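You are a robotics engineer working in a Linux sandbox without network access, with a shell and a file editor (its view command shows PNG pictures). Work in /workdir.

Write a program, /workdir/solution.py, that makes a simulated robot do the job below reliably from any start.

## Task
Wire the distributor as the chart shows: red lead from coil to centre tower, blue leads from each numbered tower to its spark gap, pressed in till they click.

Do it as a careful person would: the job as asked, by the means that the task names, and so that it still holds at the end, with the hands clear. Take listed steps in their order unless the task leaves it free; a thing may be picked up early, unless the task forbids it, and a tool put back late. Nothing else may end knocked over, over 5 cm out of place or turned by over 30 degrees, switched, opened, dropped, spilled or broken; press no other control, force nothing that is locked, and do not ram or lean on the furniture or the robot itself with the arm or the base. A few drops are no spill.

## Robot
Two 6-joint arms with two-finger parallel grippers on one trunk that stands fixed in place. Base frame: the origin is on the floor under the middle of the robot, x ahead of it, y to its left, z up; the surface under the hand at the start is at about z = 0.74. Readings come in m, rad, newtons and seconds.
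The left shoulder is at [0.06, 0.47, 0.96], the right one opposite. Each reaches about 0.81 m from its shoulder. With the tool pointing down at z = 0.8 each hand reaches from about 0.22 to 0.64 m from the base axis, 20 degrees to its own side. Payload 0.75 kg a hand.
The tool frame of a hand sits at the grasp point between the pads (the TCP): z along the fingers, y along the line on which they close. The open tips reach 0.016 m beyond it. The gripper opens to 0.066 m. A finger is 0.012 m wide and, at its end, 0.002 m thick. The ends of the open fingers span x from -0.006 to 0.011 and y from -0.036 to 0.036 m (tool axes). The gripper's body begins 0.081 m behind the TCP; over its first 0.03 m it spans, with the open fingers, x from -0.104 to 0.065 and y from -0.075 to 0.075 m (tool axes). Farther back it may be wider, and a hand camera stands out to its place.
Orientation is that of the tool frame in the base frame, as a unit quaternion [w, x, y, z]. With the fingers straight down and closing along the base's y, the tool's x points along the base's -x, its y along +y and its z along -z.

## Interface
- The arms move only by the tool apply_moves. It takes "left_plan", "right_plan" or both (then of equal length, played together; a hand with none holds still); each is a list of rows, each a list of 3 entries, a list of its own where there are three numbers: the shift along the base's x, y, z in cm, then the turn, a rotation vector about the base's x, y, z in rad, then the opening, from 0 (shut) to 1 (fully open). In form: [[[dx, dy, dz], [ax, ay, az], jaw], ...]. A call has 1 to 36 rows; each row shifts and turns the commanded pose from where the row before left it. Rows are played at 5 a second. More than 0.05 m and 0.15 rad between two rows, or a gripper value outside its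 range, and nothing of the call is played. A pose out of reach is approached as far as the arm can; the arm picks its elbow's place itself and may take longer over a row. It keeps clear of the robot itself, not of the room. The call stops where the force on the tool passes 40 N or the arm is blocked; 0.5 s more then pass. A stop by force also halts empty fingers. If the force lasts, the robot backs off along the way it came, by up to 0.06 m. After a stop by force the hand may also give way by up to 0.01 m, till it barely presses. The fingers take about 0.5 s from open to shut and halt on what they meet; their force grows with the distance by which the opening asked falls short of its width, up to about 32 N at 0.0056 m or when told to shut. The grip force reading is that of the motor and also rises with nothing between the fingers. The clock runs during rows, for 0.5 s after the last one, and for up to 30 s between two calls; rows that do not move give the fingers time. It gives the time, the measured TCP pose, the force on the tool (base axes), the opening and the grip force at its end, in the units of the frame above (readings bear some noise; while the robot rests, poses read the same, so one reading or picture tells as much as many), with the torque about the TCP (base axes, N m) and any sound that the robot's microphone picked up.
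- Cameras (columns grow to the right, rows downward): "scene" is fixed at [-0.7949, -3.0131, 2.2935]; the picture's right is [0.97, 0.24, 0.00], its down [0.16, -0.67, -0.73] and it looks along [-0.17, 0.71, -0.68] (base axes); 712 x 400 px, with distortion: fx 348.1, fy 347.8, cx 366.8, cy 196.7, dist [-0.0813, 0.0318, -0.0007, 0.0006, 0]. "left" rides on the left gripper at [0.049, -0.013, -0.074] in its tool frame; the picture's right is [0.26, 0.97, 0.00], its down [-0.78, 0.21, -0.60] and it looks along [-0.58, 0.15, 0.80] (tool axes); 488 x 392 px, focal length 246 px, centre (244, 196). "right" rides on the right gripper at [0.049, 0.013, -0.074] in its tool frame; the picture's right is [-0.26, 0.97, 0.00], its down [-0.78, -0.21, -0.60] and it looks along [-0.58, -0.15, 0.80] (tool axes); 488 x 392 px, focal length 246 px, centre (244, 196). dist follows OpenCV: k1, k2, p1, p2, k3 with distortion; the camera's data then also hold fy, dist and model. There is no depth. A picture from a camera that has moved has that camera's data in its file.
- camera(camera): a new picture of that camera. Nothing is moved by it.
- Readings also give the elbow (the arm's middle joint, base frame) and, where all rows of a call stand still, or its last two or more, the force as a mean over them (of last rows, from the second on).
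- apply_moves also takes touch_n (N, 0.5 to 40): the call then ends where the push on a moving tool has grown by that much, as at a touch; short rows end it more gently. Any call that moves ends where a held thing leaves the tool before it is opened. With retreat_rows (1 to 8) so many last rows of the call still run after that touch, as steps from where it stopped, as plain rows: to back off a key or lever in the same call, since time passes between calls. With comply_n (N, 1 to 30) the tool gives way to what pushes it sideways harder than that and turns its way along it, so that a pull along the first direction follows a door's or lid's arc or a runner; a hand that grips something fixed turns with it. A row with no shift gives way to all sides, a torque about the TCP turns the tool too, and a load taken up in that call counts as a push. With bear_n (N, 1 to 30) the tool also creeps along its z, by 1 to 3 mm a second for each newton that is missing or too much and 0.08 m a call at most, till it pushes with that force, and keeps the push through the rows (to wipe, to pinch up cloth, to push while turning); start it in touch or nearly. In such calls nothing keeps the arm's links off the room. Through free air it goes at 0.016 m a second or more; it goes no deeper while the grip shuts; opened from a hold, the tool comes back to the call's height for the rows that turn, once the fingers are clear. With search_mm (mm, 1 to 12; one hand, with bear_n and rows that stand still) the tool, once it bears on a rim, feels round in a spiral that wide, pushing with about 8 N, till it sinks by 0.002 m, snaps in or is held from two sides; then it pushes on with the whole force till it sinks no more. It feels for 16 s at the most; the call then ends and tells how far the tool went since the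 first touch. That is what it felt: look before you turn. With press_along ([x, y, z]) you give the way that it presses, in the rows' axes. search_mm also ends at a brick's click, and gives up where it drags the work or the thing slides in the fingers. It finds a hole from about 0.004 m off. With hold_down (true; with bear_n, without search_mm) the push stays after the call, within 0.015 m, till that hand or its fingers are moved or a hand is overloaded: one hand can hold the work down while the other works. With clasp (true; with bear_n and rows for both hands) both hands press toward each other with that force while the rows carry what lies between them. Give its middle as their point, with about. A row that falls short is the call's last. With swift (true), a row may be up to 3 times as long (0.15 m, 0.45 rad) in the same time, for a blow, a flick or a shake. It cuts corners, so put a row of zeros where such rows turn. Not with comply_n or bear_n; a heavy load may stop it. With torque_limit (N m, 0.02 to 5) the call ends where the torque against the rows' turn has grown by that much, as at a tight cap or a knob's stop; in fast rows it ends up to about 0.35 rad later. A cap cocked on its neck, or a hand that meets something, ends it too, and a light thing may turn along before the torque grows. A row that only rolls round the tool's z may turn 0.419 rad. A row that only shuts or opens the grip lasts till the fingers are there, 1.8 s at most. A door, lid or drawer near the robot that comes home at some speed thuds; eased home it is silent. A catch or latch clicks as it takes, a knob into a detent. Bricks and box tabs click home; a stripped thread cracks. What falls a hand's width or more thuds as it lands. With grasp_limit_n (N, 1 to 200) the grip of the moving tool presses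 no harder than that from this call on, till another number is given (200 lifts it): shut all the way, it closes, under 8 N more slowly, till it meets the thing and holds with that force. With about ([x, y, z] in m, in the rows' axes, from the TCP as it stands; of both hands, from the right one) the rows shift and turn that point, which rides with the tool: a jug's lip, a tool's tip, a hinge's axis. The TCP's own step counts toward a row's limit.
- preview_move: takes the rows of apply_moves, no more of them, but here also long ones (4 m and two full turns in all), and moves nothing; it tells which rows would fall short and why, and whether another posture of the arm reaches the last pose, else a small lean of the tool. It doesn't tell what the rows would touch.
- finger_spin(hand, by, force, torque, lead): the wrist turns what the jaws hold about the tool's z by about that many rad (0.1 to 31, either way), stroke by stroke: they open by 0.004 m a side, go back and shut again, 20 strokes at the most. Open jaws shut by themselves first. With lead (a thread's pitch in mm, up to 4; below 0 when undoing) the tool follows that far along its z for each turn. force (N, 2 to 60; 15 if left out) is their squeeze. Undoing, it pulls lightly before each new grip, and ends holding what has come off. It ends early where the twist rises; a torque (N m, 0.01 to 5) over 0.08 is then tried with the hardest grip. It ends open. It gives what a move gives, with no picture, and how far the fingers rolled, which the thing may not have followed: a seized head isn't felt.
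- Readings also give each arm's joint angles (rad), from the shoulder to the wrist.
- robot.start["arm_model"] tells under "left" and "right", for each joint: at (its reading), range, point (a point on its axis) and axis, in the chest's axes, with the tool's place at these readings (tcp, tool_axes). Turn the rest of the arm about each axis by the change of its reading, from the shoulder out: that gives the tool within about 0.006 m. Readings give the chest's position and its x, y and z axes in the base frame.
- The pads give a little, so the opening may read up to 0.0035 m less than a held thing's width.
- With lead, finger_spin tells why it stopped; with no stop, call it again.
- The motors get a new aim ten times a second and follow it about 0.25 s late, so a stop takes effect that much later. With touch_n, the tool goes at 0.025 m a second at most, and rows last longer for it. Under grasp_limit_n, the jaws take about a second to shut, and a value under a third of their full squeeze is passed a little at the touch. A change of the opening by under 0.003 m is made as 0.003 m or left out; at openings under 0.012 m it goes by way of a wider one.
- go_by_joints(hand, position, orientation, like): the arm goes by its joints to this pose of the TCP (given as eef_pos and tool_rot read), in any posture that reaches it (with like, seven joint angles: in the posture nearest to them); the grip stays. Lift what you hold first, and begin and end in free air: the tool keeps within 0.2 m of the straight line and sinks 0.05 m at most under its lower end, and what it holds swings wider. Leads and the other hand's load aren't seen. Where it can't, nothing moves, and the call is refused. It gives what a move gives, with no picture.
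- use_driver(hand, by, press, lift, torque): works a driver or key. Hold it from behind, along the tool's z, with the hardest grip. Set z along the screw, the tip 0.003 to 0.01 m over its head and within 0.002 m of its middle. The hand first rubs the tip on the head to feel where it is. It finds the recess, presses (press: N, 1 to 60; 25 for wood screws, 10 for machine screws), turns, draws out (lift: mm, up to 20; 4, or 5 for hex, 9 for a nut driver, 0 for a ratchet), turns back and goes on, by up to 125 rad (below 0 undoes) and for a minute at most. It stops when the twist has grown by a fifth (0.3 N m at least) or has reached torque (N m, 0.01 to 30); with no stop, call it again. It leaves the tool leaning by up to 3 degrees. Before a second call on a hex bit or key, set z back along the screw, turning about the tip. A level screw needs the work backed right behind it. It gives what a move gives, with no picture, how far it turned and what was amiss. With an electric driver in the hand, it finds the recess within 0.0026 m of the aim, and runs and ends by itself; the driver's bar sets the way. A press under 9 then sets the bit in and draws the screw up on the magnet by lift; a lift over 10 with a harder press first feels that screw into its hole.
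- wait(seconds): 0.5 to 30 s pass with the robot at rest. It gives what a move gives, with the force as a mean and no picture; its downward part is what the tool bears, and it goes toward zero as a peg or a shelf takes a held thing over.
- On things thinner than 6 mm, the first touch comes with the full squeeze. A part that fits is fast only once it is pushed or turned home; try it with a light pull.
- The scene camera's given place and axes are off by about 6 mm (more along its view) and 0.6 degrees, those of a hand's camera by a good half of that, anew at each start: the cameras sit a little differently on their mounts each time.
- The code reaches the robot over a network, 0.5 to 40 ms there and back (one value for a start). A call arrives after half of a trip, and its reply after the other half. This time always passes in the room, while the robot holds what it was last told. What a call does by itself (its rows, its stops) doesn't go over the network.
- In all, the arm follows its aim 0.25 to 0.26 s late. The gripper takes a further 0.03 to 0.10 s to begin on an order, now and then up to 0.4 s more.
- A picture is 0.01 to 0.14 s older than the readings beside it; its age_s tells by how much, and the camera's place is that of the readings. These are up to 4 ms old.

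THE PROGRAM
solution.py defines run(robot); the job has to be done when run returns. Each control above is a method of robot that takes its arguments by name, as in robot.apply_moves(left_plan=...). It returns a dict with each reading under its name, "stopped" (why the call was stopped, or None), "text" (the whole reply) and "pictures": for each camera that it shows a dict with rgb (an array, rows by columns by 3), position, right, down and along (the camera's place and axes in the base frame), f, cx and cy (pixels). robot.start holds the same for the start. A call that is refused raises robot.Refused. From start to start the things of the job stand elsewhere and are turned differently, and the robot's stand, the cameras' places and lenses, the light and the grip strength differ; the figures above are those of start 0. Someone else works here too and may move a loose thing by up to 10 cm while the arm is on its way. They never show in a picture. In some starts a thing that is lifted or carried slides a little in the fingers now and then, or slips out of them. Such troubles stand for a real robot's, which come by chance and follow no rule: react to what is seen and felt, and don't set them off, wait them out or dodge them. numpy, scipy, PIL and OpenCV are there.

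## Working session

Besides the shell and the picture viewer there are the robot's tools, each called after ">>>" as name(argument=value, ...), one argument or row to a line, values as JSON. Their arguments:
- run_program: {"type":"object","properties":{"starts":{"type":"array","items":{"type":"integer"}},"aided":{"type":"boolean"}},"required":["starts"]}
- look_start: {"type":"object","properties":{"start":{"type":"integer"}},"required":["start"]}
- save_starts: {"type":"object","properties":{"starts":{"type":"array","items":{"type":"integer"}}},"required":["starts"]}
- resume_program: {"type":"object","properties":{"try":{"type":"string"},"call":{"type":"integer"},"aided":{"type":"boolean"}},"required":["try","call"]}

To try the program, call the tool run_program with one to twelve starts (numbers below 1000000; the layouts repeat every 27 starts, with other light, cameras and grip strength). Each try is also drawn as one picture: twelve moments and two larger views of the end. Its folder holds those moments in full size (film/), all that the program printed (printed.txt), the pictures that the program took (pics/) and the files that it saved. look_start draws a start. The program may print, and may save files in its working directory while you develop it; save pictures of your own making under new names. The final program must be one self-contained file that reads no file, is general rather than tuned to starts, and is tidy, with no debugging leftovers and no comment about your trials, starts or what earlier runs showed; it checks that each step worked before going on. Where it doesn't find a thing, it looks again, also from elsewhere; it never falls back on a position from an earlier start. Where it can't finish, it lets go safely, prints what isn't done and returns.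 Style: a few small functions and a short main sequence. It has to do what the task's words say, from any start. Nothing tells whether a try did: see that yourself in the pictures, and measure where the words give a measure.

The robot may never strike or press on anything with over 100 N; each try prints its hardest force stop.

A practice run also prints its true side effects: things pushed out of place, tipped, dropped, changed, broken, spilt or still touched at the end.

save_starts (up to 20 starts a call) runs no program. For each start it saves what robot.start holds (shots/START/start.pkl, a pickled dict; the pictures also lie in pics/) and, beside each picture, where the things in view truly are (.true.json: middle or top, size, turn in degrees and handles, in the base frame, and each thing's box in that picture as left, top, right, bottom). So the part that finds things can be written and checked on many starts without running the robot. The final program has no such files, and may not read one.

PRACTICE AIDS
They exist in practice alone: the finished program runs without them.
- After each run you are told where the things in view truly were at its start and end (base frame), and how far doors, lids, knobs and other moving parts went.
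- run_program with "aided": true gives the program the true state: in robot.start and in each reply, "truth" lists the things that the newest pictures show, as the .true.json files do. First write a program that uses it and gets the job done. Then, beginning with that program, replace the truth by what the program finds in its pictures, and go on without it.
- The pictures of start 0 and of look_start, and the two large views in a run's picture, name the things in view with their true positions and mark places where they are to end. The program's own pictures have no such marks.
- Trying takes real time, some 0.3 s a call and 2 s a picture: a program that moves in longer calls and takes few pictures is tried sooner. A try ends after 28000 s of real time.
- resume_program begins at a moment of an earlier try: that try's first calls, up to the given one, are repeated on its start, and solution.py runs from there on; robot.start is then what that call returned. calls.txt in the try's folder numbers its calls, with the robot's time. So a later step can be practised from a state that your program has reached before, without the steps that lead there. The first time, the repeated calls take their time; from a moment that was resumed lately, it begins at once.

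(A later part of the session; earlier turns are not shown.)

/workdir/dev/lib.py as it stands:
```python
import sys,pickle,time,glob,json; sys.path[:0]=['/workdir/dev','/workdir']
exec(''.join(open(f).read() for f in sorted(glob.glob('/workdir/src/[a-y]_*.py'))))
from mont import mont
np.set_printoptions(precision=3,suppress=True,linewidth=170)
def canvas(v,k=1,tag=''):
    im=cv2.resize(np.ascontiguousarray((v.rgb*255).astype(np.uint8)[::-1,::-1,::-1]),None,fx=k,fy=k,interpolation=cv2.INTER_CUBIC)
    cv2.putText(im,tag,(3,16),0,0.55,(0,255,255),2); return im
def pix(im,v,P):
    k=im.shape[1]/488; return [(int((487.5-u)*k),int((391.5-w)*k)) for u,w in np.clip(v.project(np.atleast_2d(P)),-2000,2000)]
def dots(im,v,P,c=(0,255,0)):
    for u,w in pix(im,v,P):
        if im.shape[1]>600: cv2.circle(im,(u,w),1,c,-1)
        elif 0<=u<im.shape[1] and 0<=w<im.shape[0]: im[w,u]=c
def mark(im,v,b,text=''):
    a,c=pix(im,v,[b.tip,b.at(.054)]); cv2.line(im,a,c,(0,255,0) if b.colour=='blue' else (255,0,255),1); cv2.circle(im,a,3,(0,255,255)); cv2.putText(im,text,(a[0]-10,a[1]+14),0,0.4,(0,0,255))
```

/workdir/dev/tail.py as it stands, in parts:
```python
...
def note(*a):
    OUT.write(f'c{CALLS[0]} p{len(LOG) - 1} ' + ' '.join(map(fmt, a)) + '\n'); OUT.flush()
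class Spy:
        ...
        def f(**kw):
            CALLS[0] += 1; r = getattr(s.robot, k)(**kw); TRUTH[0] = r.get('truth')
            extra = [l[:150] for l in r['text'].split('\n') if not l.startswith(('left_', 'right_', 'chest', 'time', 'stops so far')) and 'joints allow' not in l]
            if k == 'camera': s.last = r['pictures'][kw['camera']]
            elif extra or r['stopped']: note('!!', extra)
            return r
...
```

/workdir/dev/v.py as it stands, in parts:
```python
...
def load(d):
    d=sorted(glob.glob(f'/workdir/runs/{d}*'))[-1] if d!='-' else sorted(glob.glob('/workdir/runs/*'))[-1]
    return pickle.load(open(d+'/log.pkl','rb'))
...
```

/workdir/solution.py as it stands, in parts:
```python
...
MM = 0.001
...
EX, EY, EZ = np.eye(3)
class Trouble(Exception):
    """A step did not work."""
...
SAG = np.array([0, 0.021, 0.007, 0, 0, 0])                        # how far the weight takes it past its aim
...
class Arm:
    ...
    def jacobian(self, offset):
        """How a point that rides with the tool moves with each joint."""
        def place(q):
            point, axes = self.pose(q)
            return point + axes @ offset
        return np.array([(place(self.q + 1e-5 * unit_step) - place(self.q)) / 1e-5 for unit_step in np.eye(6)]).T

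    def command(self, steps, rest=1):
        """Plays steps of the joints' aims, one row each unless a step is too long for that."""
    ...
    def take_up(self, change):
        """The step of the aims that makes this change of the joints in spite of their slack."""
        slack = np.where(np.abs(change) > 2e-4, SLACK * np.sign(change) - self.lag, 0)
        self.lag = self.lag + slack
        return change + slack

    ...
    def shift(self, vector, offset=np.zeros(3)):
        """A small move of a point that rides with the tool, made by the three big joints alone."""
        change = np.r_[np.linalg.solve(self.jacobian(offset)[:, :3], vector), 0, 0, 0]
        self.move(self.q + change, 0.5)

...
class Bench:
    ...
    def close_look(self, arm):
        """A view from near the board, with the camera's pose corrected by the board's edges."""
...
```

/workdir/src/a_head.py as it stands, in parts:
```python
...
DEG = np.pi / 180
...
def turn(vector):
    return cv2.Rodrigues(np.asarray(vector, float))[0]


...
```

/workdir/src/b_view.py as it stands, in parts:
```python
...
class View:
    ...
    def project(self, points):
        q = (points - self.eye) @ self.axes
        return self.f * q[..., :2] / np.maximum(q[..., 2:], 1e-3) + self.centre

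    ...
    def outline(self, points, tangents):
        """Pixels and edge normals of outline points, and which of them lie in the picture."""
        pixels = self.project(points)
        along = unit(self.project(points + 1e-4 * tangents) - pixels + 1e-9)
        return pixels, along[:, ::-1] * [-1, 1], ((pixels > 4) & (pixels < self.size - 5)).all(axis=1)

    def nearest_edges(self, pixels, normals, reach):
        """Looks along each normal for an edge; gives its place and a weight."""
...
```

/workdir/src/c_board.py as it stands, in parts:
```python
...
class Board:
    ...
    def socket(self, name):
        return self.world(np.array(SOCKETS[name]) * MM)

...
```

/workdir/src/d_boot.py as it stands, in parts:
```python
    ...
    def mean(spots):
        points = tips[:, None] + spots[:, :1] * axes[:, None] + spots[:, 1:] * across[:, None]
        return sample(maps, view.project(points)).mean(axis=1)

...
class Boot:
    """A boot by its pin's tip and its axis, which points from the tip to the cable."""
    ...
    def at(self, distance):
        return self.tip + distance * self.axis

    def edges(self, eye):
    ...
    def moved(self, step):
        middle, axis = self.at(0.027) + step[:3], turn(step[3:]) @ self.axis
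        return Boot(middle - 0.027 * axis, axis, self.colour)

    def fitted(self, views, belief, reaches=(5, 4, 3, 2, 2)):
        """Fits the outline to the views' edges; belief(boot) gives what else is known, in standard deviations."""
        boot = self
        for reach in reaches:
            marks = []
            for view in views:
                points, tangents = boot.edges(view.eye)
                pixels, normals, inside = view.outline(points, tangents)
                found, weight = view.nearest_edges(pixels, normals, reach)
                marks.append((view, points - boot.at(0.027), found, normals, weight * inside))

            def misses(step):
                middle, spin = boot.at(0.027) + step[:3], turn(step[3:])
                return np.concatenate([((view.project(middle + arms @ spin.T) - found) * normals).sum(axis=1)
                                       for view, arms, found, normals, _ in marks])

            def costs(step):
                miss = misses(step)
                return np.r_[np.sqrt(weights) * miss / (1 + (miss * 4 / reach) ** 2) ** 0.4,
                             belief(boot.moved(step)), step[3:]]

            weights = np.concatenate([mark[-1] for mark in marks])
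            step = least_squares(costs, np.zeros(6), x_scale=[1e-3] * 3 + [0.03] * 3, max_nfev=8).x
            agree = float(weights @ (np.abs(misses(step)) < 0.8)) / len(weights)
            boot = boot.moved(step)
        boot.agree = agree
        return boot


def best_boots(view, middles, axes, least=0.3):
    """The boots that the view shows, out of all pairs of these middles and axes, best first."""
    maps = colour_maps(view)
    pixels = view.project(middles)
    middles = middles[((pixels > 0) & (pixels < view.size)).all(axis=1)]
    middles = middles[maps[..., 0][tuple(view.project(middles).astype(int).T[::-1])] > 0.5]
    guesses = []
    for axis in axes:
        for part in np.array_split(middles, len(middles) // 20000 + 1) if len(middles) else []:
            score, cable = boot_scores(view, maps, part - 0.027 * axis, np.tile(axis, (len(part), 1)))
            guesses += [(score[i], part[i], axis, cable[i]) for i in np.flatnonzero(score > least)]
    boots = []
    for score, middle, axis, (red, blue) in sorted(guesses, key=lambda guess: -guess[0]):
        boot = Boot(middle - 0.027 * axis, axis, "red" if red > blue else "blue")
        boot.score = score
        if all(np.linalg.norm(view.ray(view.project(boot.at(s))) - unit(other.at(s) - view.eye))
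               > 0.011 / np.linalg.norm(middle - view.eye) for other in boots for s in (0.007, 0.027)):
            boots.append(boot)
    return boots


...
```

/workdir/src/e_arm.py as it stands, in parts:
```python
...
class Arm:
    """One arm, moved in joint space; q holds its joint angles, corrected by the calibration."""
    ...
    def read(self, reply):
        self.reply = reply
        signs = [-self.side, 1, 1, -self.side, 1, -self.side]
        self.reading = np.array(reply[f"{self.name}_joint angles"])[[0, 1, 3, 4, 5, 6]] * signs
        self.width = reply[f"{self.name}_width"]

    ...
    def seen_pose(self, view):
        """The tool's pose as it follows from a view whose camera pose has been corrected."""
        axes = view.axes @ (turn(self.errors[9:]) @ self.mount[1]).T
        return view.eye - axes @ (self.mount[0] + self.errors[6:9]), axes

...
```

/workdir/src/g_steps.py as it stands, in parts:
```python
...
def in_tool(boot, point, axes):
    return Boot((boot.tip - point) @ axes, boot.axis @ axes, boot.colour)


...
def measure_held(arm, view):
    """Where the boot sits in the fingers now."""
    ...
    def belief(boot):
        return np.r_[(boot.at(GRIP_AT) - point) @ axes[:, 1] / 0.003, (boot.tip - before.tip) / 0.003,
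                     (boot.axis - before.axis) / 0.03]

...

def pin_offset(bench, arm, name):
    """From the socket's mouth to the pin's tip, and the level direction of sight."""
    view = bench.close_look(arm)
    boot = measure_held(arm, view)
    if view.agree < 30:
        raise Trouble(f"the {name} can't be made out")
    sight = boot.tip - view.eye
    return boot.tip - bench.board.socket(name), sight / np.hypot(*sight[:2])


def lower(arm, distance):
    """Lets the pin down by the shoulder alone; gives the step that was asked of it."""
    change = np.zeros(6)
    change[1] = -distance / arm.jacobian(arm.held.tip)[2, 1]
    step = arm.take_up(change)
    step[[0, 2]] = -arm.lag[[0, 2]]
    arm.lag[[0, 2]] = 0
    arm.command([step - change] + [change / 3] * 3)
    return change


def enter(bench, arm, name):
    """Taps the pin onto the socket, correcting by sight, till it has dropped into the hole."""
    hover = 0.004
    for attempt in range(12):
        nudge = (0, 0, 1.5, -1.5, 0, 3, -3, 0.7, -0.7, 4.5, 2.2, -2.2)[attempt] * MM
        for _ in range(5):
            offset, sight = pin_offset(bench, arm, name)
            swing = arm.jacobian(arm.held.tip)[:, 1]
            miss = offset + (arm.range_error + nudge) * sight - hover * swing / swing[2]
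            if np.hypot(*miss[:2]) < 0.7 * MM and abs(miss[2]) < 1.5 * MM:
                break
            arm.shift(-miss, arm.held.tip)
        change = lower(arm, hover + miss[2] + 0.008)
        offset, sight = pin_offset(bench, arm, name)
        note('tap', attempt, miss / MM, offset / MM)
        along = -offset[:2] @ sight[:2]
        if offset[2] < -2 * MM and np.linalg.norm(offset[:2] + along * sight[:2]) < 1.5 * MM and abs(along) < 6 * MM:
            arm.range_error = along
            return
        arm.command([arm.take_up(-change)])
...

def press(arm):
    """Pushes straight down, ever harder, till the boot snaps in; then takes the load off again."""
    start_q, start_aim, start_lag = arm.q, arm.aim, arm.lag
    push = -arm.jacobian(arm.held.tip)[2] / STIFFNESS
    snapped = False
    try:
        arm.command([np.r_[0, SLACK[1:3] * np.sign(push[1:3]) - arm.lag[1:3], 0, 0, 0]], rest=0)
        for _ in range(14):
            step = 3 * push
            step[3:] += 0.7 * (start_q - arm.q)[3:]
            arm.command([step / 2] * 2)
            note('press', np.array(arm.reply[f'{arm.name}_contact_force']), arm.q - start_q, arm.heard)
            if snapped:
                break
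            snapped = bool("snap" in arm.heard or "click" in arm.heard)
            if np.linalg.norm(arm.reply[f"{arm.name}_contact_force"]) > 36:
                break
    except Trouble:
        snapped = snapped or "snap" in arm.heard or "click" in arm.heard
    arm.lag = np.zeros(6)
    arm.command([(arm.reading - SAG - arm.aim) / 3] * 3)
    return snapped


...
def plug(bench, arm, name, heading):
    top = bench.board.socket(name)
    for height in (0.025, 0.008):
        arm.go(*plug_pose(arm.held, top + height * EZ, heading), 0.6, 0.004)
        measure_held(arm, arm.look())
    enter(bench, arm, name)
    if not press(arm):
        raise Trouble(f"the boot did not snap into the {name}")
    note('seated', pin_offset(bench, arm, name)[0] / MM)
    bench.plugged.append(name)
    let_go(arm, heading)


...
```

View /workdir/pics/a.png

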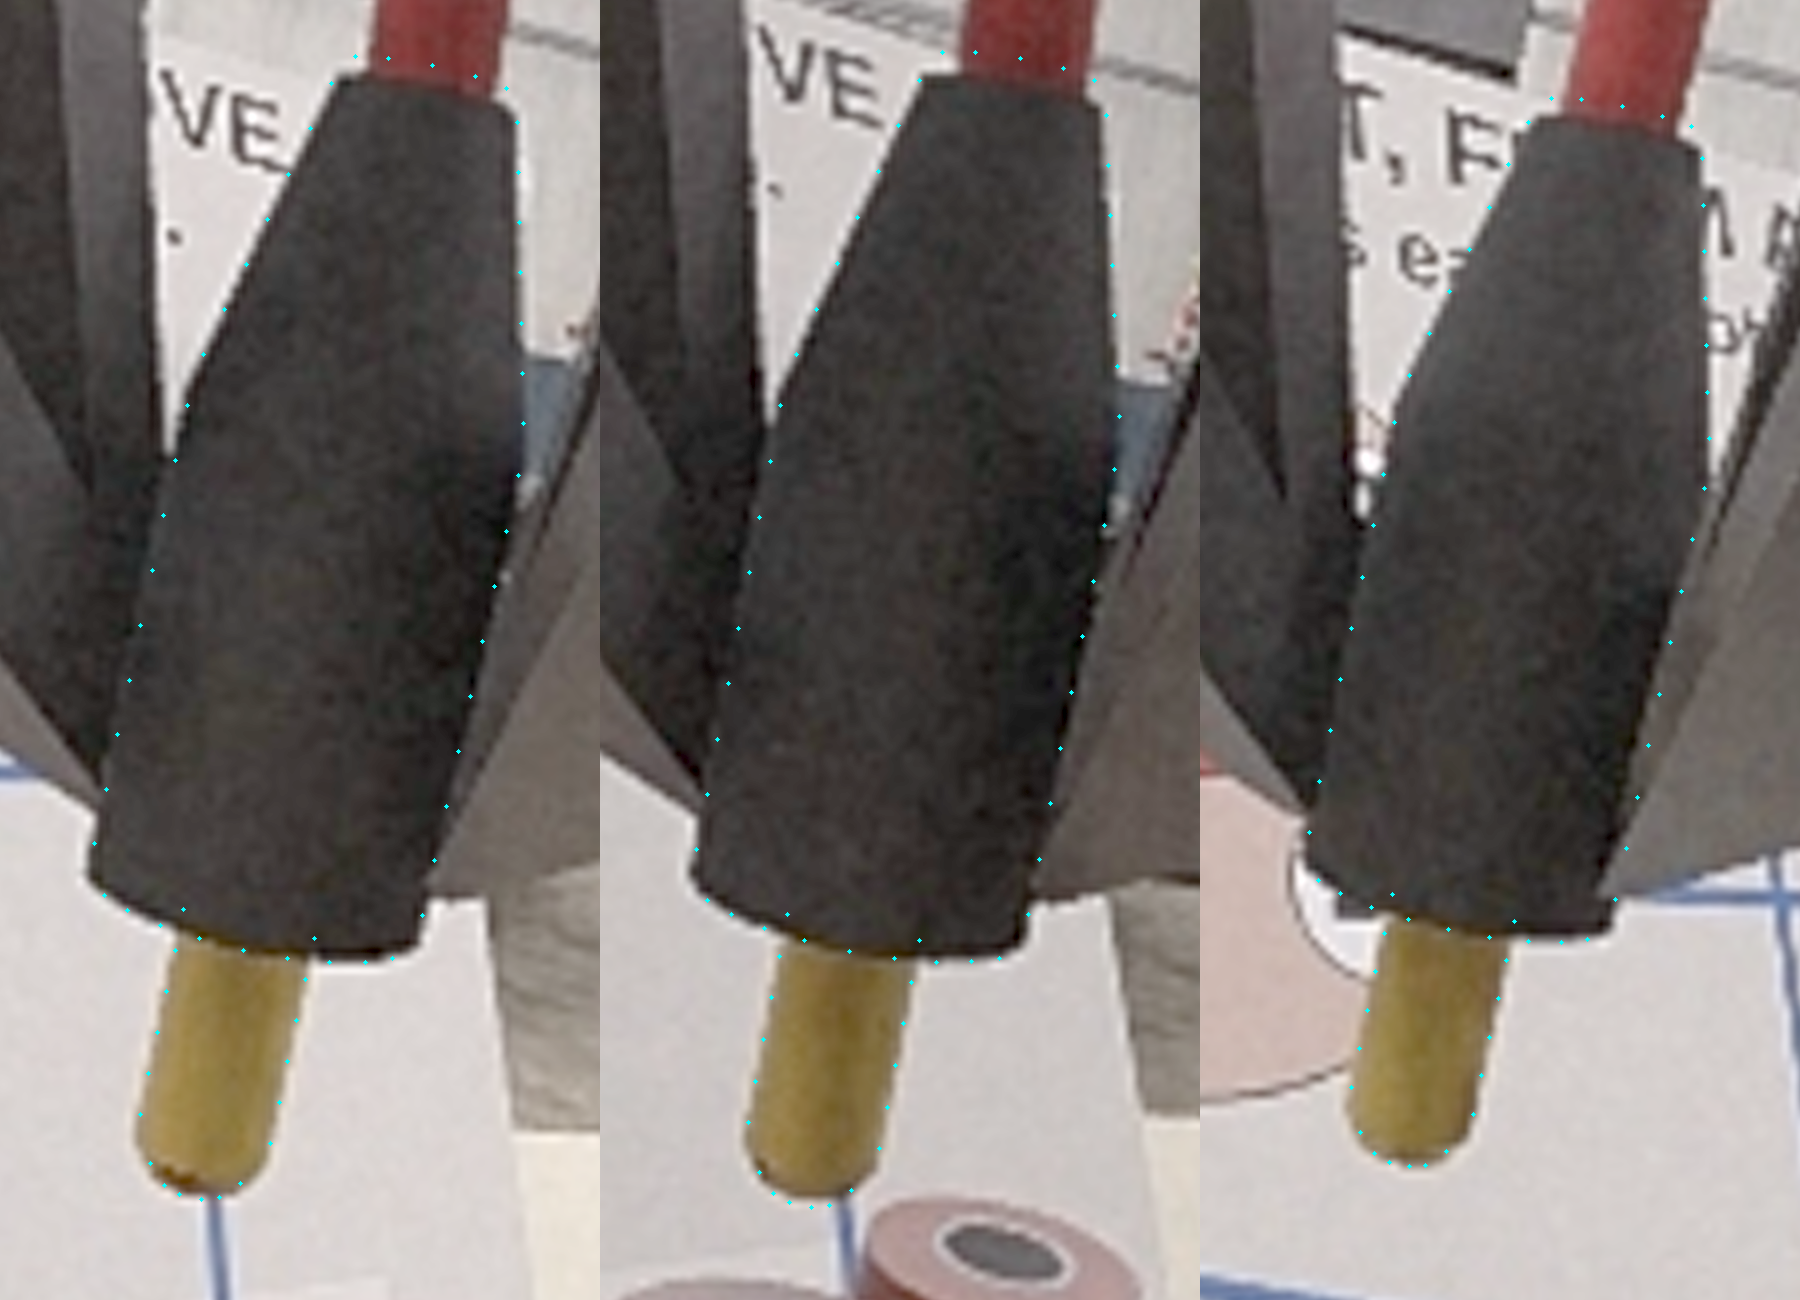

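```bash
cd /workdir && python - <<'E'
import re
s=open('src/d_boot.py').read()
a=s.index('    def fitted('); b=s.index('def best_boots')
s=s[:a]+'''    def fitted(self, views, belief, reaches=(5, 4, 3, 2, 2)):
        """Fits the outline to the views' edges; belief(boot) gives what else is known, in standard deviations.

        Blur and the fingers falsify the boot's width, so that is left free and its length tells the range.
        """
        boot, swell = self, 0.0
        for reach in reaches:
            marks = []
            for view in views:
                points, tangents = boot.edges(view.eye)
                arms = points - boot.at(0.027)
                radial = arms - np.outer(arms @ boot.axis, boot.axis)
                pixels, normals, inside = view.outline(points + swell * radial, tangents)
                found, weight = view.nearest_edges(pixels, normals, reach)
                marks.append((view, arms, radial, found, normals, weight * inside))

            def misses(x):
                middle, spin = boot.at(0.027) + x[:3], turn(x[3:6])
                return np.concatenate([((view.project(middle + (arms + x[6] * radial) @ spin.T) - found) * normals).sum(axis=1)
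                                       for view, arms, radial, found, normals, _ in marks])

            def costs(x):
                miss = misses(x)
                return np.r_[np.sqrt(weights) * miss / (1 + (miss * 4 / reach) ** 2) ** 0.4,
                             belief(boot.moved(x[:6])), x[3:6], (x[6] - 0.03) / 0.08]

            weights = np.concatenate([mark[-1] for mark in marks])
            x = least_squares(costs, np.r_[np.zeros(6), swell], x_scale=[1e-3] * 3 + [0.03] * 4, max_nfev=8).x
            agree = float(weights @ (np.abs(misses(x)) < 0.8)) / len(weights)
            boot, swell = boot.moved(x[:6]), x[6]
        boot.agree, boot.swell = agree, swell
        return boot


'''+s[b:]
open('src/d_boot.py','w').write(s)
E
cat > dev/t1.py <<'E'
from v import *
log=load('014')
arm=Arm.__new__(Arm); arm.side=1; arm.shoulder=np.array([.06,.47,.96]); arm.width=.016
for rng in (range(15,23),range(26,89)):
  rows=[]; arm.held=None
  for i in rng:
    l=log[i]; arm.mount=l['mount']; arm.errors=l['errors']; arm.reading=l['reading']; v=view(l)
    if arm.held is None:
        tip,axis,ag=max(l['fits'],key=lambda f:f[2]); arm.held=in_tool(Boot(tip,axis),*arm.seen_pose(v))
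    b=measure_held(arm,v); mid=b.at(.027)
    T=[np.array(t['centre']) for t in l['truth'] if 'boot' in t['name']]
    t=min(T,key=lambda t:np.linalg.norm(t-mid)); rows.append((mid-t)*1e3)
    top=Board(*l['board']).socket('coil' if i<23 else 'centre tower')
    if i<23 or i in (26,27,28,29,31,35,38,44,50,56,61,67,73,77,83,88): print(i,((b.tip-top)*1e3).round(1),(arm.held.tip*1e3).round(1),(b.axis[:2]/DEG).round(1),round(b.agree,2),round(b.swell,3),rows[-1].round(1))
  rows=np.array(rows)[3:]; print(len(rows),rows.mean(0),rows.std(0))
E
python dev/t1.py
```

```text
15 [-207.8  123.7 -139.8] [17.4  0.2 29.8] [55.6 13.9] 0.81 0.044 [-0.8  1.2 -3.3]
16 [ 3.5  0.7 24.2] [17.6  0.2 29.7] [ 0.9 -0.6] 0.79 0.041 [ 0.7  1.4 -1.8]
17 [-0.9 -0.1  8.9] [17.6  0.2 29.7] [ 1.2 -0.5] 0.81 0.04 [ 1.4  1.7 -2.1]
18 [-1.  -1.7 10.5] [17.6  0.2 29.6] [ 1.4 -0.5] 0.81 0.041 [ 1.4  0.1 -0.5]
19 [ 1.1 -0.4  3.4] [17.7  0.2 29.6] [ 1.9 -0.8] 0.8 0.041 [ 0.7  0.2 -0.7]
20 [ 0.7 -1.   4.2] [17.5  0.2 29.8] [ 1.7 -0.5] 0.81 0.044 [ 1.3 -0.2 -0.8]
21 [ 1.6 -0.8 -2.2] [17.3  0.5 30. ] [ 1.7 -1.8] 0.79 0.041 [ 1.2  0.3 -0.2]
22 [ -0.9   1.5 -14.3] [17.   0.8 29.2] [ 2.4 -2.2] 0.57 0.036 [ 1.   0.4 -0.4]
5 [ 1.129  0.159 -0.498] [0.245 0.224 0.202]
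26 [-14.   69.3 -51.5] [20.7  0.2 24.3] [ -5.4 -10.4] 0.8 0.047 [ 0.5  0.4 -1.1]
27 [ 0.8  1.1 22.5] [20.8  0.3 24.2] [ 1.8 -0.2] 0.83 0.047 [ 0.8  1.  -0.6]
28 [ 2.4 -0.3  7.8] [20.8  0.2 24.2] [ 0.8 -0.7] 0.84 0.048 [ 0.8  1.3 -1.2]
29 [ 2.3 -1.8  9.3] [20.8  0.2 24.1] [ 0.7 -0.9] 0.8 0.046 [ 0.7 -0.2  0.3]
31 [ 3.7 -3.1 -0. ] [20.5  0.3 24.5] [ 0.2 -1. ] 0.8 0.049 [ 0.9 -0.6 -0. ]
35 [ 2.5 -1.6 -0. ] [20.6  0.2 24.4] [ 0.5 -1.4] 0.73 0.049 [ 0.8 -0.3 -0. ]
38 [ 1.4 -0.4 -0.4] [20.8  0.2 24.1] [ 0.9 -1.7] 0.78 0.048 [ 0.8 -0.2 -0.4]
44 [ 6.7 -3.  -0. ] [20.8  0.2 24. ] [ 0.7 -1. ] 0.81 0.046 [ 1.1  0.5 -0. ]
50 [ 5.2 -3.5 -0. ] [20.6  0.2 24.3] [ 0.1 -1.1] 0.82 0.049 [ 1.3 -0.  -0. ]
56 [ 2.4 -0.7 -0.1] [20.3 -0.2 24.6] [0.7 0.1] 0.77 0.048 [ 1.8  0.3 -0.1]
61 [ 7.8 -2.4 -0. ] [20.7 -0.2 24.1] [ 0.7 -0.1] 0.82 0.047 [ 1.2  0.5 -0. ]
67 [ 2.6 -1.8 -0. ] [21.1  0.  23.6] [ 0.8 -0.8] 0.75 0.043 [ 1.  -0.2 -0. ]
73 [ 6.   0.2 -0.1] [20.9  0.  24. ] [ 0.3 -0.5] 0.76 0.048 [ 1.2 -0.  -0.1]
77 [-0.1  1.1 -1.5] [20.8  0.1 24.1] [ 0.3 -0.9] 0.74 0.046 [ 1.1 -0.3 -0.5]
83 [ 1.9 -2.7 -0. ] [20.8  0.1 24. ] [ 0.4 -0.8] 0.76 0.048 [ 1.2 -0.1 -0. ]
88 [ 5.4 -2.6 -0.1] [20.7  0.1 24.2] [-0.3 -0.2] 0.73 0.048 [ 1.3  0.3 -0.1]
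60 [ 1.159  0.004 -0.094] [0.269 0.304 0.257]
```

```bash
cd /workdir && python - <<'E'
s=open('src/d_boot.py').read()
s=s.replace("boot, swell = self, 0.0","boot, swell = self, 0.04").replace("(x[6] - 0.03) / 0.08","(x[6] - 0.04) / 0.08")
open('src/d_boot.py','w').write(s)
s=open('src/g_steps.py').read()
a=s.index('def pin_offset('); b=s.index('def press(')
s=s[:a]+'''def pin_offset(bench, arm, name):
    """From the socket's mouth to the pin's tip."""
    view = bench.close_look(arm)
    boot = measure_held(arm, view)
    if view.agree < 30:
        raise Trouble(f"the {name} can't be made out")
    note('  off', (boot.tip - bench.board.socket(name)) / MM, boot.axis[:2] / DEG, view.agree, boot.agree)
    return boot.tip - bench.board.socket(name)


def lower(arm, distance):
    """Lets the pin down by the shoulder alone."""
    change = np.zeros(6)
    change[1] = -distance / arm.jacobian(arm.held.tip)[2, 1]
    step = arm.take_up(change)
    step[[0, 2]] = -arm.lag[[0, 2]]
    arm.lag[[0, 2]] = 0
    arm.command([step - change] + [change / 3] * 3)


def enter(bench, arm, name):
    """Sets the pin lightly on the socket and slides it, by sight, till it has dropped into the hole."""
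    for _ in range(3):
        for _ in range(5):
            offset = pin_offset(bench, arm, name)
            swing = arm.jacobian(arm.held.tip)[:, 1]
            miss = offset - 0.004 * swing / swing[2]
            if np.hypot(*miss[:2]) < 1.2 * MM and abs(miss[2]) < 2.5 * MM:
                break
            arm.shift(-miss, arm.held.tip)
        note('lower')
        lower(arm, offset[2] + 0.007)
        for _ in range(7):
            offset = pin_offset(bench, arm, name)
            aside = np.hypot(*offset[:2])
            if offset[2] < -2.5 * MM and aside < 2.5 * MM:
                return
            if aside > 7 * MM:
                break
            arm.shift(np.r_[-offset[:2], -0.002 - max(offset[2], 0)], arm.held.tip)
        relax(arm)
        arm.shift(0.006 * EZ, arm.held.tip)
    raise Trouble(f"the pin did not find the {name}")


def relax(arm):
    """Takes the load off the hand without moving it."""
    arm.lag = np.zeros(6)
    arm.command([(arm.reading - SAG - arm.aim) / 3] * 3)


'''+s[b:]
s=s.replace('''    arm.lag = np.zeros(6)
    arm.command([(arm.reading - SAG - arm.aim) / 3] * 3)
    return snapped''','''    relax(arm)
    return snapped''').replace("pin_offset(bench, arm, name)[0] / MM","pin_offset(bench, arm, name) / MM")
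s=s.replace("note('press', np.array(arm.reply[f'{arm.name}_contact_force']), arm.q - start_q, arm.heard)","note('  press', np.array(arm.reply[f'{arm.name}_contact_force']), ((arm.q - start_q) * 1e3).round(), arm.heard)")
open('src/g_steps.py','w').write(s)
E
sed -i '/range_error/d' dev/x1.py; cat src/[a-g]_*.py dev/x1.py dev/tail.py > solution.py
```

```text
(no output)
```

>>> run_program(
  starts=[4,5,7],
  aided=true,
)

```text
start 4: the program ran to its end; ended at 367 s after 139 calls; force stops 1, the hardest at 45 N; side effects: wj lead b is still touched; picture: runs/016_start4/film.png
truly, at the start (base frame, m): red ignition lead middle [0.457, 0.191, 0.744]; lead boot middle [0.349, 0.186, 0.748], turned -75.0 degrees; lead boot middle [0.361, 0.143, 0.748], turned -75.0 degrees; blue ignition lead middle [0.467, 0.293, 0.744]; lead boot middle [0.343, 0.302, 0.748], turned -84.0 degrees; lead boot middle [0.347, 0.258, 0.748], turned -84.0 degrees; blue ignition lead middle [0.488, -0.337, 0.744]; lead boot middle [0.381, -0.276, 0.748], turned -110.0 degrees; lead boot middle [0.366, -0.317, 0.748], turned -110.0 degrees; blue ignition lead middle [0.484, -0.426, 0.744]; lead boot middle [0.367, -0.384, 0.748], turned -100.0 degrees; lead boot middle [0.36, -0.427, 0.748], turned -100.0 degrees; blue ignition lead middle [0.557, -0.509, 0.744]; lead boot middle [0.436, -0.48, 0.748], turned -93.0 degrees; lead boot middle [0.434, -0.524, 0.748], turned -93.0 degrees
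truly, at the end (base frame, m): red ignition lead middle [0.53, 0.004, 1.005]; lead boot middle [0.529, -0.049, 0.904], turned -121.0 degrees; blue ignition lead middle [0.467, 0.293, 0.744]; lead boot middle [0.343, 0.302, 0.748], turned -84.0 degrees; blue ignition lead middle [0.488, -0.337, 0.744]; lead boot middle [0.381, -0.276, 0.748], turned -110.0 degrees; lead boot middle [0.366, -0.317, 0.748], turned -110.0 degrees; blue ignition lead middle [0.484, -0.426, 0.744]; lead boot middle [0.367, -0.384, 0.748], turned -100.0 degrees; lead boot middle [0.36, -0.427, 0.748], turned -100.0 degrees; blue ignition lead middle [0.557, -0.509, 0.744]; lead boot middle [0.436, -0.48, 0.748], turned -93.0 degrees; lead boot middle [0.434, -0.524, 0.748], turned -93.0 degrees; wiring chart middle [0.721, 0.026, 0.873], turned -74.0 degrees
e 953, in run
    second_end(bench, arm, a, heading, b, wb * DEG)
    ~~~~~~~~~~^^^^^^^^^^^^^^^^^^^^^^^^^^^^^^^^^^^^^
  File "solution.py", line 938, in second_end
    plug(bench, arm, name, heading)
    ~~~~^^^^^^^^^^^^^^^^^^^^^^^^^^^
  File "solution.py", line 868, in plug
    raise Trouble(f"the boot did not snap into the {name}")
<run_path>.Trouble: the boot did not snap into the centre tower

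start 5: the program ran to its end; ended at 559 s after 201 calls; force stops 1, the hardest at 40 N; side effects: wj lead a is still touched; wj lead is still touched; picture: runs/016_start5/film.png
truly, at the start (base frame, m): red ignition lead middle [0.4, 0.277, 0.744]; lead boot middle [0.292, 0.272, 0.748], turned -76.0 degrees; lead boot middle [0.303, 0.23, 0.748], turned -76.0 degrees; blue ignition lead middle [0.433, 0.44, 0.744]; lead boot middle [0.311, 0.416, 0.748], turned -69.0 degrees; lead boot middle [0.327, 0.375, 0.748], turned -69.0 degrees; blue ignition lead middle [0.454, -0.184, 0.744]; lead boot middle [0.333, -0.154, 0.748], turned -94.0 degrees; lead boot middle [0.33, -0.197, 0.748], turned -94.0 degrees; blue ignition lead middle [0.476, -0.314, 0.744]; lead boot middle [0.361, -0.267, 0.748], turned -102.0 degrees; lead boot middle [0.352, -0.31, 0.748], turned -102.0 degrees; blue ignition lead middle [0.441, -0.377, 0.744]; lead boot middle [0.319, -0.352, 0.748], turned -91.0 degrees; lead boot middle [0.318, -0.396, 0.748], turned -91.0 degrees
truly, at the end (base frame, m): red ignition lead middle [0.553, 0.095, 0.999]; blue ignition lead middle [0.437, 0.05, 0.99]; lead boot middle [0.524, 0.06, 0.937], turned -170.0 degrees; blue ignition lead middle [0.454, -0.184, 0.744]; lead boot middle [0.333, -0.154, 0.748], turned -94.0 degrees; lead boot middle [0.33, -0.197, 0.748], turned -94.0 degrees; blue ignition lead middle [0.476, -0.314, 0.744]; lead boot middle [0.361, -0.267, 0.748], turned -102.0 degrees; lead boot middle [0.352, -0.31, 0.748], turned -102.0 degrees; blue ignition lead middle [0.441, -0.377, 0.744]; lead boot middle [0.319, -0.352, 0.748], turned -91.0 degrees; lead boot middle [0.318, -0.396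, 0.748], turned -91.0 degrees; wiring chart middle [0.746, 0.1, 0.873], turned -97.0 degrees
^^^^^^^^^^^^^^^^^^^^^^^^^^^^^^^^^^
  File "solution.py", line 471, in command
    raise Trouble(f"the {self.name} arm did not get through its move ({self.reply['stopped']})")
<run_path>.Trouble: the left arm did not get through its move (stopped in row 32 (left hand): the force on the tool passed its limit at 40 N (the readings are from after the stop); the commanded pose is now the measured one)

start 7: the program ran to its end; ended at 280 s after 87 calls; force stops 0; side effects: none; picture: runs/016_start7/film.png
truly, at the start (base frame, m): red ignition lead middle [0.325, 0.287, 0.747]; lead boot middle [0.26, 0.26, 0.748], turned -108.0 degrees; lead boot middle [0.285, 0.2, 0.748], turned -99.0 degrees; blue ignition lead middle [0.508, 0.418, 0.744]; lead boot middle [0.384, 0.431, 0.748], turned -86.0 degrees; lead boot middle [0.387, 0.388, 0.748], turned -86.0 degrees; blue ignition lead middle [0.409, -0.151, 0.744]; lead boot middle [0.29, -0.116, 0.748], turned -96.0 degrees; lead boot middle [0.285, -0.16, 0.748], turned -96.0 degrees; blue ignition lead middle [0.381, -0.254, 0.744]; lead boot middle [0.266, -0.207, 0.748], turned -102.0 degrees; lead boot middle [0.257, -0.25, 0.748], turned -102.0 degrees; blue ignition lead middle [0.401, -0.438, 0.744]; lead boot middle [0.305, -0.36, 0.748], turned -119.0 degrees; lead boot middle [0.284, -0.398, 0.748], turned -119.0 degrees
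truly, at the end (base frame, m): red ignition lead middle [0.325, 0.287, 0.747]; blue ignition lead middle [0.508, 0.418, 0.744]; lead boot middle [0.384, 0.431, 0.748], turned -86.0 degrees; lead boot middle [0.387, 0.388, 0.748], turned -86.0 degrees; blue ignition lead middle [0.409, -0.151, 0.744]; lead boot middle [0.285, -0.16, 0.748], turned -96.0 degrees; blue ignition lead middle [0.381, -0.254, 0.744]; lead boot middle [0.266, -0.207, 0.748], turned -102.0 degrees; lead boot middle [0.257, -0.25, 0.748], turned -102.0 degrees; blue ignition lead middle [0.401, -0.438, 0.744]; lead boot middle [0.305, -0.36, 0.748], turned -119.0 degrees; lead boot middle [0.284, -0.398, 0.748], turned -119.0 degrees
Traceback (most recent call last):
  File "solution.py", line 999, in run
    try: _run(Spy(robot))
         ~~~~^^^^^^^^^^^^
  File "solution.py", line 951, in run
    heading = first_end(bench, arm, colour, side, a, wa * DEG)
  File "solution.py", line 921, in first_end
    boot = max(boots, key=lambda b: -side * b.tip[1])
ValueError: max() iterable argument is empty
```

```bash
cd /workdir; grep -v '^ \|^Trace' runs/016_start4/notes.txt | cut -c1-170; echo; grep -v '^ \|^Trace' runs/016_start5/notes.txt | cut -c1-200; echo; head -4 runs/016_start7/notes.txt | cut -c1-300
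```

```text
c43 p9 board [ 0.481 -0.063  0.74 ] 0.31 10 [ 0.174  0.451 -0.175  0.065  1.016  1.292] [-0.383  0.693  0.35 ] [ 0.2 -0.   0.2  0.1 -0.7  1.8] [-1.5  2.  -0.4]
c43 p9 ===== coil
c49 p12 ((blue [0.342 0.303 0.747] 6.26 0.98) (blue [0.346 0.258 0.747] 5.87 0.97) (red [0.359 0.143 0.747] 14.95 0.97) (red [0.347 0.185 0.747] 15.20 0.96))
c62 p15 held [18.9  0.1 26.5] [-0.784 -0.001 -0.621] 0.02
c62 p15 heading -24.69 0.76
c73 p18   off [-0.6  1.2 10.5] [ 0.096 -0.011] 146.63 0.80
c75 p19   off [ 0.8 -1.3  4.8] [ 0.433 -0.217] 150.01 0.79
c75 p19 lower
c77 p20   off [ 1.4 -0.5 -1.5] [-0.013 -0.708] 153.13 0.78
c79 p21   off [ 1.2 -0.3 -1.7] [-0.321 -0.874] 156.64 0.82
c81 p22   off [ 1.5 -0.5 -1.9] [-0.928 -0.788] 156.14 0.84
c83 p23   off [ 0.5 -0.1 -4.7] [-0.554 -0.865] 167.26 0.74
c85 p23   press [ 7.8 -6.2  5.1] [ 0.  4.  2.  4. -4. -5.] 
c86 p23   press [ 5.4 -5.9  8.2] [ 0.  5.  4.  7. -7. -6.] 
c87 p23   press [ 8.7 -6.4 12. ] [ 0.  7.  0.  0. -6.  7.] 
c88 p23   press [ 9.1 -6.2 15.2] [  0.   9.  -1. -10.  -2.  11.] 
c89 p23   press [10.9 -8.6 17.7] [ -2.   9.   2.  11.   0. -15.] 
c90 p23   press [ 9.4 -7.5 18.8] [ -2.   9.   0.   9.   1. -15.] 
c91 p23   press [10.7 -8.4 20.8] [-2. 11.  0. -5.  3.  2.] 
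c92 p23   press [11.2 -8.  22.5] [-2. 11.  0. -3.  3.  0.] 
c93 p23   press [ 13.3 -11.2  24.1] [-4. 12.  0.  2.  3. -1.] 
c94 p23   press [ 13.8 -11.1  26. ] [-2. 12.  0. -2.  1.  0.] 
c95 p23   press [ 13.  -10.4  30.2] [ -2.  14.   2.   4.   0. -10.] 
c96 p23 !! (heard: snap stopped in row 3 (left hand): the force on the tool passed its limit at 45 N (the readings are from after the stop); the commanded pose is now the
c98 p24   off [ -0.6   0.5 -12.9] [ 0.449 -0.115] 168.30 0.53
c98 p24 seated [ -0.6   0.5 -12.9]
c101 p24 ===== centre tower
c103 p25 hanging (([30.8 84.6 98.9] [-0.106 -0.18   0.978] 0.95))
c103 p25 take -24.69 2.12
c105 p26 refound [ 26.6  80.6 125.9] [-0.119 -0.169  0.978] 0.93
c107 p27 refound [ 26.7  80.6 125.9] [-0.116 -0.168  0.979] 0.94
c110 p28 held [21.4 -0.  25.2] [-0.792  0.006 -0.611] 0.02
c110 p28 heading -29.69 0.00
c116 p31   off [-0.6 -0.7  9.6] [-0.162  0.016] 122.90 0.82
c118 p32   off [1.4 1.1 3.2] [-0.075 -0.55 ] 140.01 0.84
c120 p33   off [ 0.  -2.2  5.8] [-0.373 -0.197] 133.19 0.80
c122 p34   off [-0.542  0.411  1.234] [-0.087 -0.592] 138.49 0.80
c124 p35   off [ 1.8 -0.4  5.7] [-0.337 -0.244] 124.92 0.86
c125 p35 lower
c127 p36   off [-0.1  0.1 -3.4] [-0.688 -0.837] 139.54 0.75
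c129 p36   press [ 5.6 -7.8  4.9] [  2.   0.  14.  14. -17. -16.] 
c130 p36   press [ 5.  -5.1  7.6] [  4.   5.   0. -20.  -3.  21.] 
c131 p36   press [  8.1 -11.7  11.9] [ -2.   9.   5.  22.  -5. -27.] 
c132 p36   press [ 8.7 -9.9 12.5] [ 0.  7.  5.  5. -3. -7.] 
c133 p36   press [ 11.3 -11.9  16.8] [ 0.  7.  3. -2.  0. -6.] 
c134 p36   press [ 12.9 -13.6  16.3] [ 0.  7.  1. -7.  2.  5.] 
c135 p36   press [ 14.2 -16.3  19.8] [ -2.   7.   3.   3.   2. -13.] 
c136 p36   press [ 14.9 -17.9  21.3] [-2.  7.  3.  1.  2. -6.] 
c137 p36   press [ 12.8 -16.5  27.6] [ 0.  7.  5. -4. -2.  7.] 
c138 p36   press [ 18.3 -21.   26.6] [ -2.   9.   7.   8.  -2. -14.] 
c139 p36 Traceback (most recent call last):
<run_path>.Trouble: the boot did not snap into the centre tower


c41 p9 !! (right hand out of reach, approached as far as the arm can: row 8 (row 8: the arm can't take that pose from this posture; short by 0.007 m and 0.035 ra)
c47 p9 board [0.479 0.04  0.74 ] 0.24 10 [-0.6 -0.   0.3  2.   0.5 -0.6] [-0.1  1.3  3.6] [ 0.4  0.3 -0.5 -1.2  1.5 -1.1] [-2.4 -0.5  0.4]
c47 p9 ===== coil
c54 p12 ((blue [0.322 0.378 0.747] 21.21 0.96) (red [0.301 0.233 0.746] 14.49 0.94) (blue [0.306 0.419 0.747] 21.25 0.92) (red [0.287 0.273 0.745] 15.32 0.91))
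c65 p15 held [20.5 -0.3 27.3] [-0.783  0.017 -0.622] 0.02
c65 p15 heading -54.76 0.75
c76 p18   off [ 1.4 -0.   8.9] [-0.307 -0.244] 160.31 0.78
c78 p19   off [ 0.7 -0.5  3.8] [-0.076 -0.225] 171.28 0.79
c78 p19 lower
c80 p20   off [ 0.2 -0.  -3.9] [0.35  0.049] 184.89 0.67
c82 p20   press [-2.9  1.7  6.6] [ 2.  6. -2. -2.  4.  3.] 
c83 p20   press [ 4.4 -3.4  7. ] [ 0.  7. -2.  7.  0. -7.] 
c84 p20   press [-0.4  0.4 10.2] [ 0. 11.  0. -9. -3.  7.] 
c85 p20   press [ 5.  -3.8 11.9] [-1. 11. -2.  3. -3. -4.] 
c86 p20   press [ 0.8 -0.1 16.8] [-1. 13. -2. -2. -5.  5.] 
c87 p20   press [ 6.3 -4.  17.2] [ 0. 13. -2.  0. -3. -2.] 
c88 p20   press [ 8.9 -6.9 17. ] [ 2. 18. -2. -5.  0.  5.] 
c89 p20 !! (heard: snap)
c89 p20   press [11.7 -8.2 17.7] [ 0. 20. -4.  0.  0.  3.] heard: snap
c90 p20   press [10.2 -8.1 23.8] [ 0. 21. -4.  5. -1. -9.] 
c92 p21   off [ -0.5   0.6 -14.4] [ 0.971 -0.676] 190.90 0.50
c92 p21 seated [ -0.5   0.6 -14.4]
c95 p21 ===== centre tower
c97 p22 hanging (([19.1 93.9 99.1] [-0.173 -0.098  0.98 ] 0.75) ([ 24.4 159.3 134.3] [-0.116 -0.133  0.984] 0.31))
c97 p22 take -74.76 1.98
c99 p23 refound [ 13.9  92.  126. ] [-0.177 -0.068  0.982] 0.76
c101 p24 refound [ 14.1  91.6 125.8] [-0.176 -0.075  0.982] 0.76
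c104 p25 held [20.8  0.3 23. ] [-0.8   -0.013 -0.6  ] 0.02
c104 p25 heading -24.76 0.52
c111 p28   off [ 0.2 -0.2  8.3] [-0.047  0.121] 126.92 0.83
c113 p29   off [-0.3 -1.   4.8] [ 0.358 -0.053] 136.00 0.82
c113 p29 lower
c115 p30   off [ 0.1 -0.1 -3.4] [-0.019 -0.449] 135.17 0.69
c117 p30   press [-2.6  2.4  6. ] [  0.   7.   0.   5.   0. -10.] 
c118 p30   press [ 3.3 -3.6  5.7] [ 0.  7.  0. -2.  0.  2.] 
c119 p30   press [ 3.8 -2.5 10.5] [0. 8. 0. 0. 2. 2.] 
c120 p30   press [ 6.6 -6.4 10.5] [  0.  14.   1.  12.   2. -14.] 
c121 p30 !! (heard: snap)
c121 p30   press [ 9.  -7.4 12.3] [  0.  15.  -2. -11.   2.   7.] heard: snap
c122 p30   press [ 6.4 -6.6 14.5] [ 0. 17. -2.  5.  0. -9.] 
c124 p31   off [ -1.    0.6 -13.9] [ 0.628 -0.981] 114.60 0.52
c124 p31 seated [ -1.    0.6 -13.9]
c135 p33 ===== gap 1
c142 p36 ((blue [0.323 0.377 0.747] 21.28 0.96) (blue [0.308 0.42  0.747] 20.79 0.91))
c153 p39 held [20.6 -0.1 27.7] [-0.778  0.007 -0.629] 0.02
c153 p39 heading -69.76 0.75
c164 p42   off [-0.8  0.2  8.2] [-0.104  0.197] 186.01 0.75
c166 p43   off [ 1.8 -1.3  5.3] [ 0.078 -0.007] 175.21 0.75
c168 p44   off [ 0.7 -0.9  3.5] [0.243 0.017] 174.58 0.69
c168 p44 lower
c170 p45   off [-0.2  0.3 -3.9] [ 1.021 -0.617] 160.83 0.62
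c172 p45   press [ 1.7 -0.9  5.5] [ 0.  1.  0. -2.  2.  3.] 
c173 p45   press [ 5.5 -8.2  3.4] [-2.  7. -2. -7.  0.  7.] 
c174 p45   press [ 4.7 -5.   7.6] [ -3.   8.  -2. -11.  -4.  10.] 
c175 p45   press [  8.4 -10.5   9.3] [ -2.  10.  -5.  14.  -5. -19.] 
c176 p45   press [ 5.3 -7.4 13.2] [-2. 12. -5.  5. -5. -4.] 
c177 p45   press [  8.2 -11.   14.6] [-2. 12. -3. -2. -4.  7.] 
c178 p45   press [  8.4 -12.   12.8] [-2. 12. -3.  5. -2. -4.] 
c179 p45   press [ 10.1 -12.3  15.4] [ 0. 15. -3.  1.  0. -2.] 
c180 p45   press [ 12.1 -13.9  16.5] [ 0. 19. -3. -7.  2.  5.] 
c181 p45 !! (heard: snap)
c181 p45   press [ 12.2 -15.6  19.6] [-2. 19. -5. -7. -4.  0.] heard: snap
c182 p45   press [  8.8 -11.5  23.8] [ -2.  21.  -5. -11.  -5.  12.] 
c184 p46   off [ -0.3   1.2 -15. ] [ 0.276 -1.002] 121.26 0.49
c184 p46 seated [ -0.3   1.2 -15. ]
c187 p46 ===== tower 1
c189 p47 hanging (([-6.4 -7.9 82.8] [-0.083 -0.046  0.995] 0.37) ([-12.4  46.3  11.8] [0.199 0.093 0.976] 0.63) ([-140.6   -2.6   81.5] [0.395 0.002 0.918] 0.28))
c189 p47 take -54.76 2.21
c191 p48 refound [-8.1 50.  39.4] [0.157 0.129 0.979] 0.57
c193 p49 refound [-7.5 49.3 38.9] [0.17  0.112 0.979] 0.56
c198 p50 held [20.3 -0.1 25.3] [-0.797  0.007 -0.604] 0.02
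c198 p50 heading -69.76 3.72
c201 p50 !! (stopped in row 32 (left hand): the force on the tool passed its limit at 40 N (the readings are from after the stop); the commanded pose is now the me)
c201 p50 ile "solution.py", line 485, in move
<run_path>.Trouble: the left arm did not get through its move (stopped in row 32 (left hand): the force on the tool passed its limit at 40 N (the readings are from after the stop); the commanded pose 


c22 p4 !! (left hand out of reach, approached as far as the arm can: row 2 (row 2: the arm can't take that pose from this posture; short by 0.007 m and 0.035 rad)
c23 p4 !! (left hand out of reach, approached as far as the arm can: row 1 (row 1: the arm can't take that pose from this posture; short by 0.005 m and 0.017 rad)
c26 p4 !! (left hand out of reach, approached as far as the arm can: row 1 (row 1: joint 5 at its end (1 is at the shoulder); short by 0.004 m and 0.017 rad))
c27 p4 !! (left hand out of reach, approached as far as the arm can: row 1 (row 1: joint 5 at its end (1 is at the shoulder); short by 0.008 m and 0.052 rad))
```

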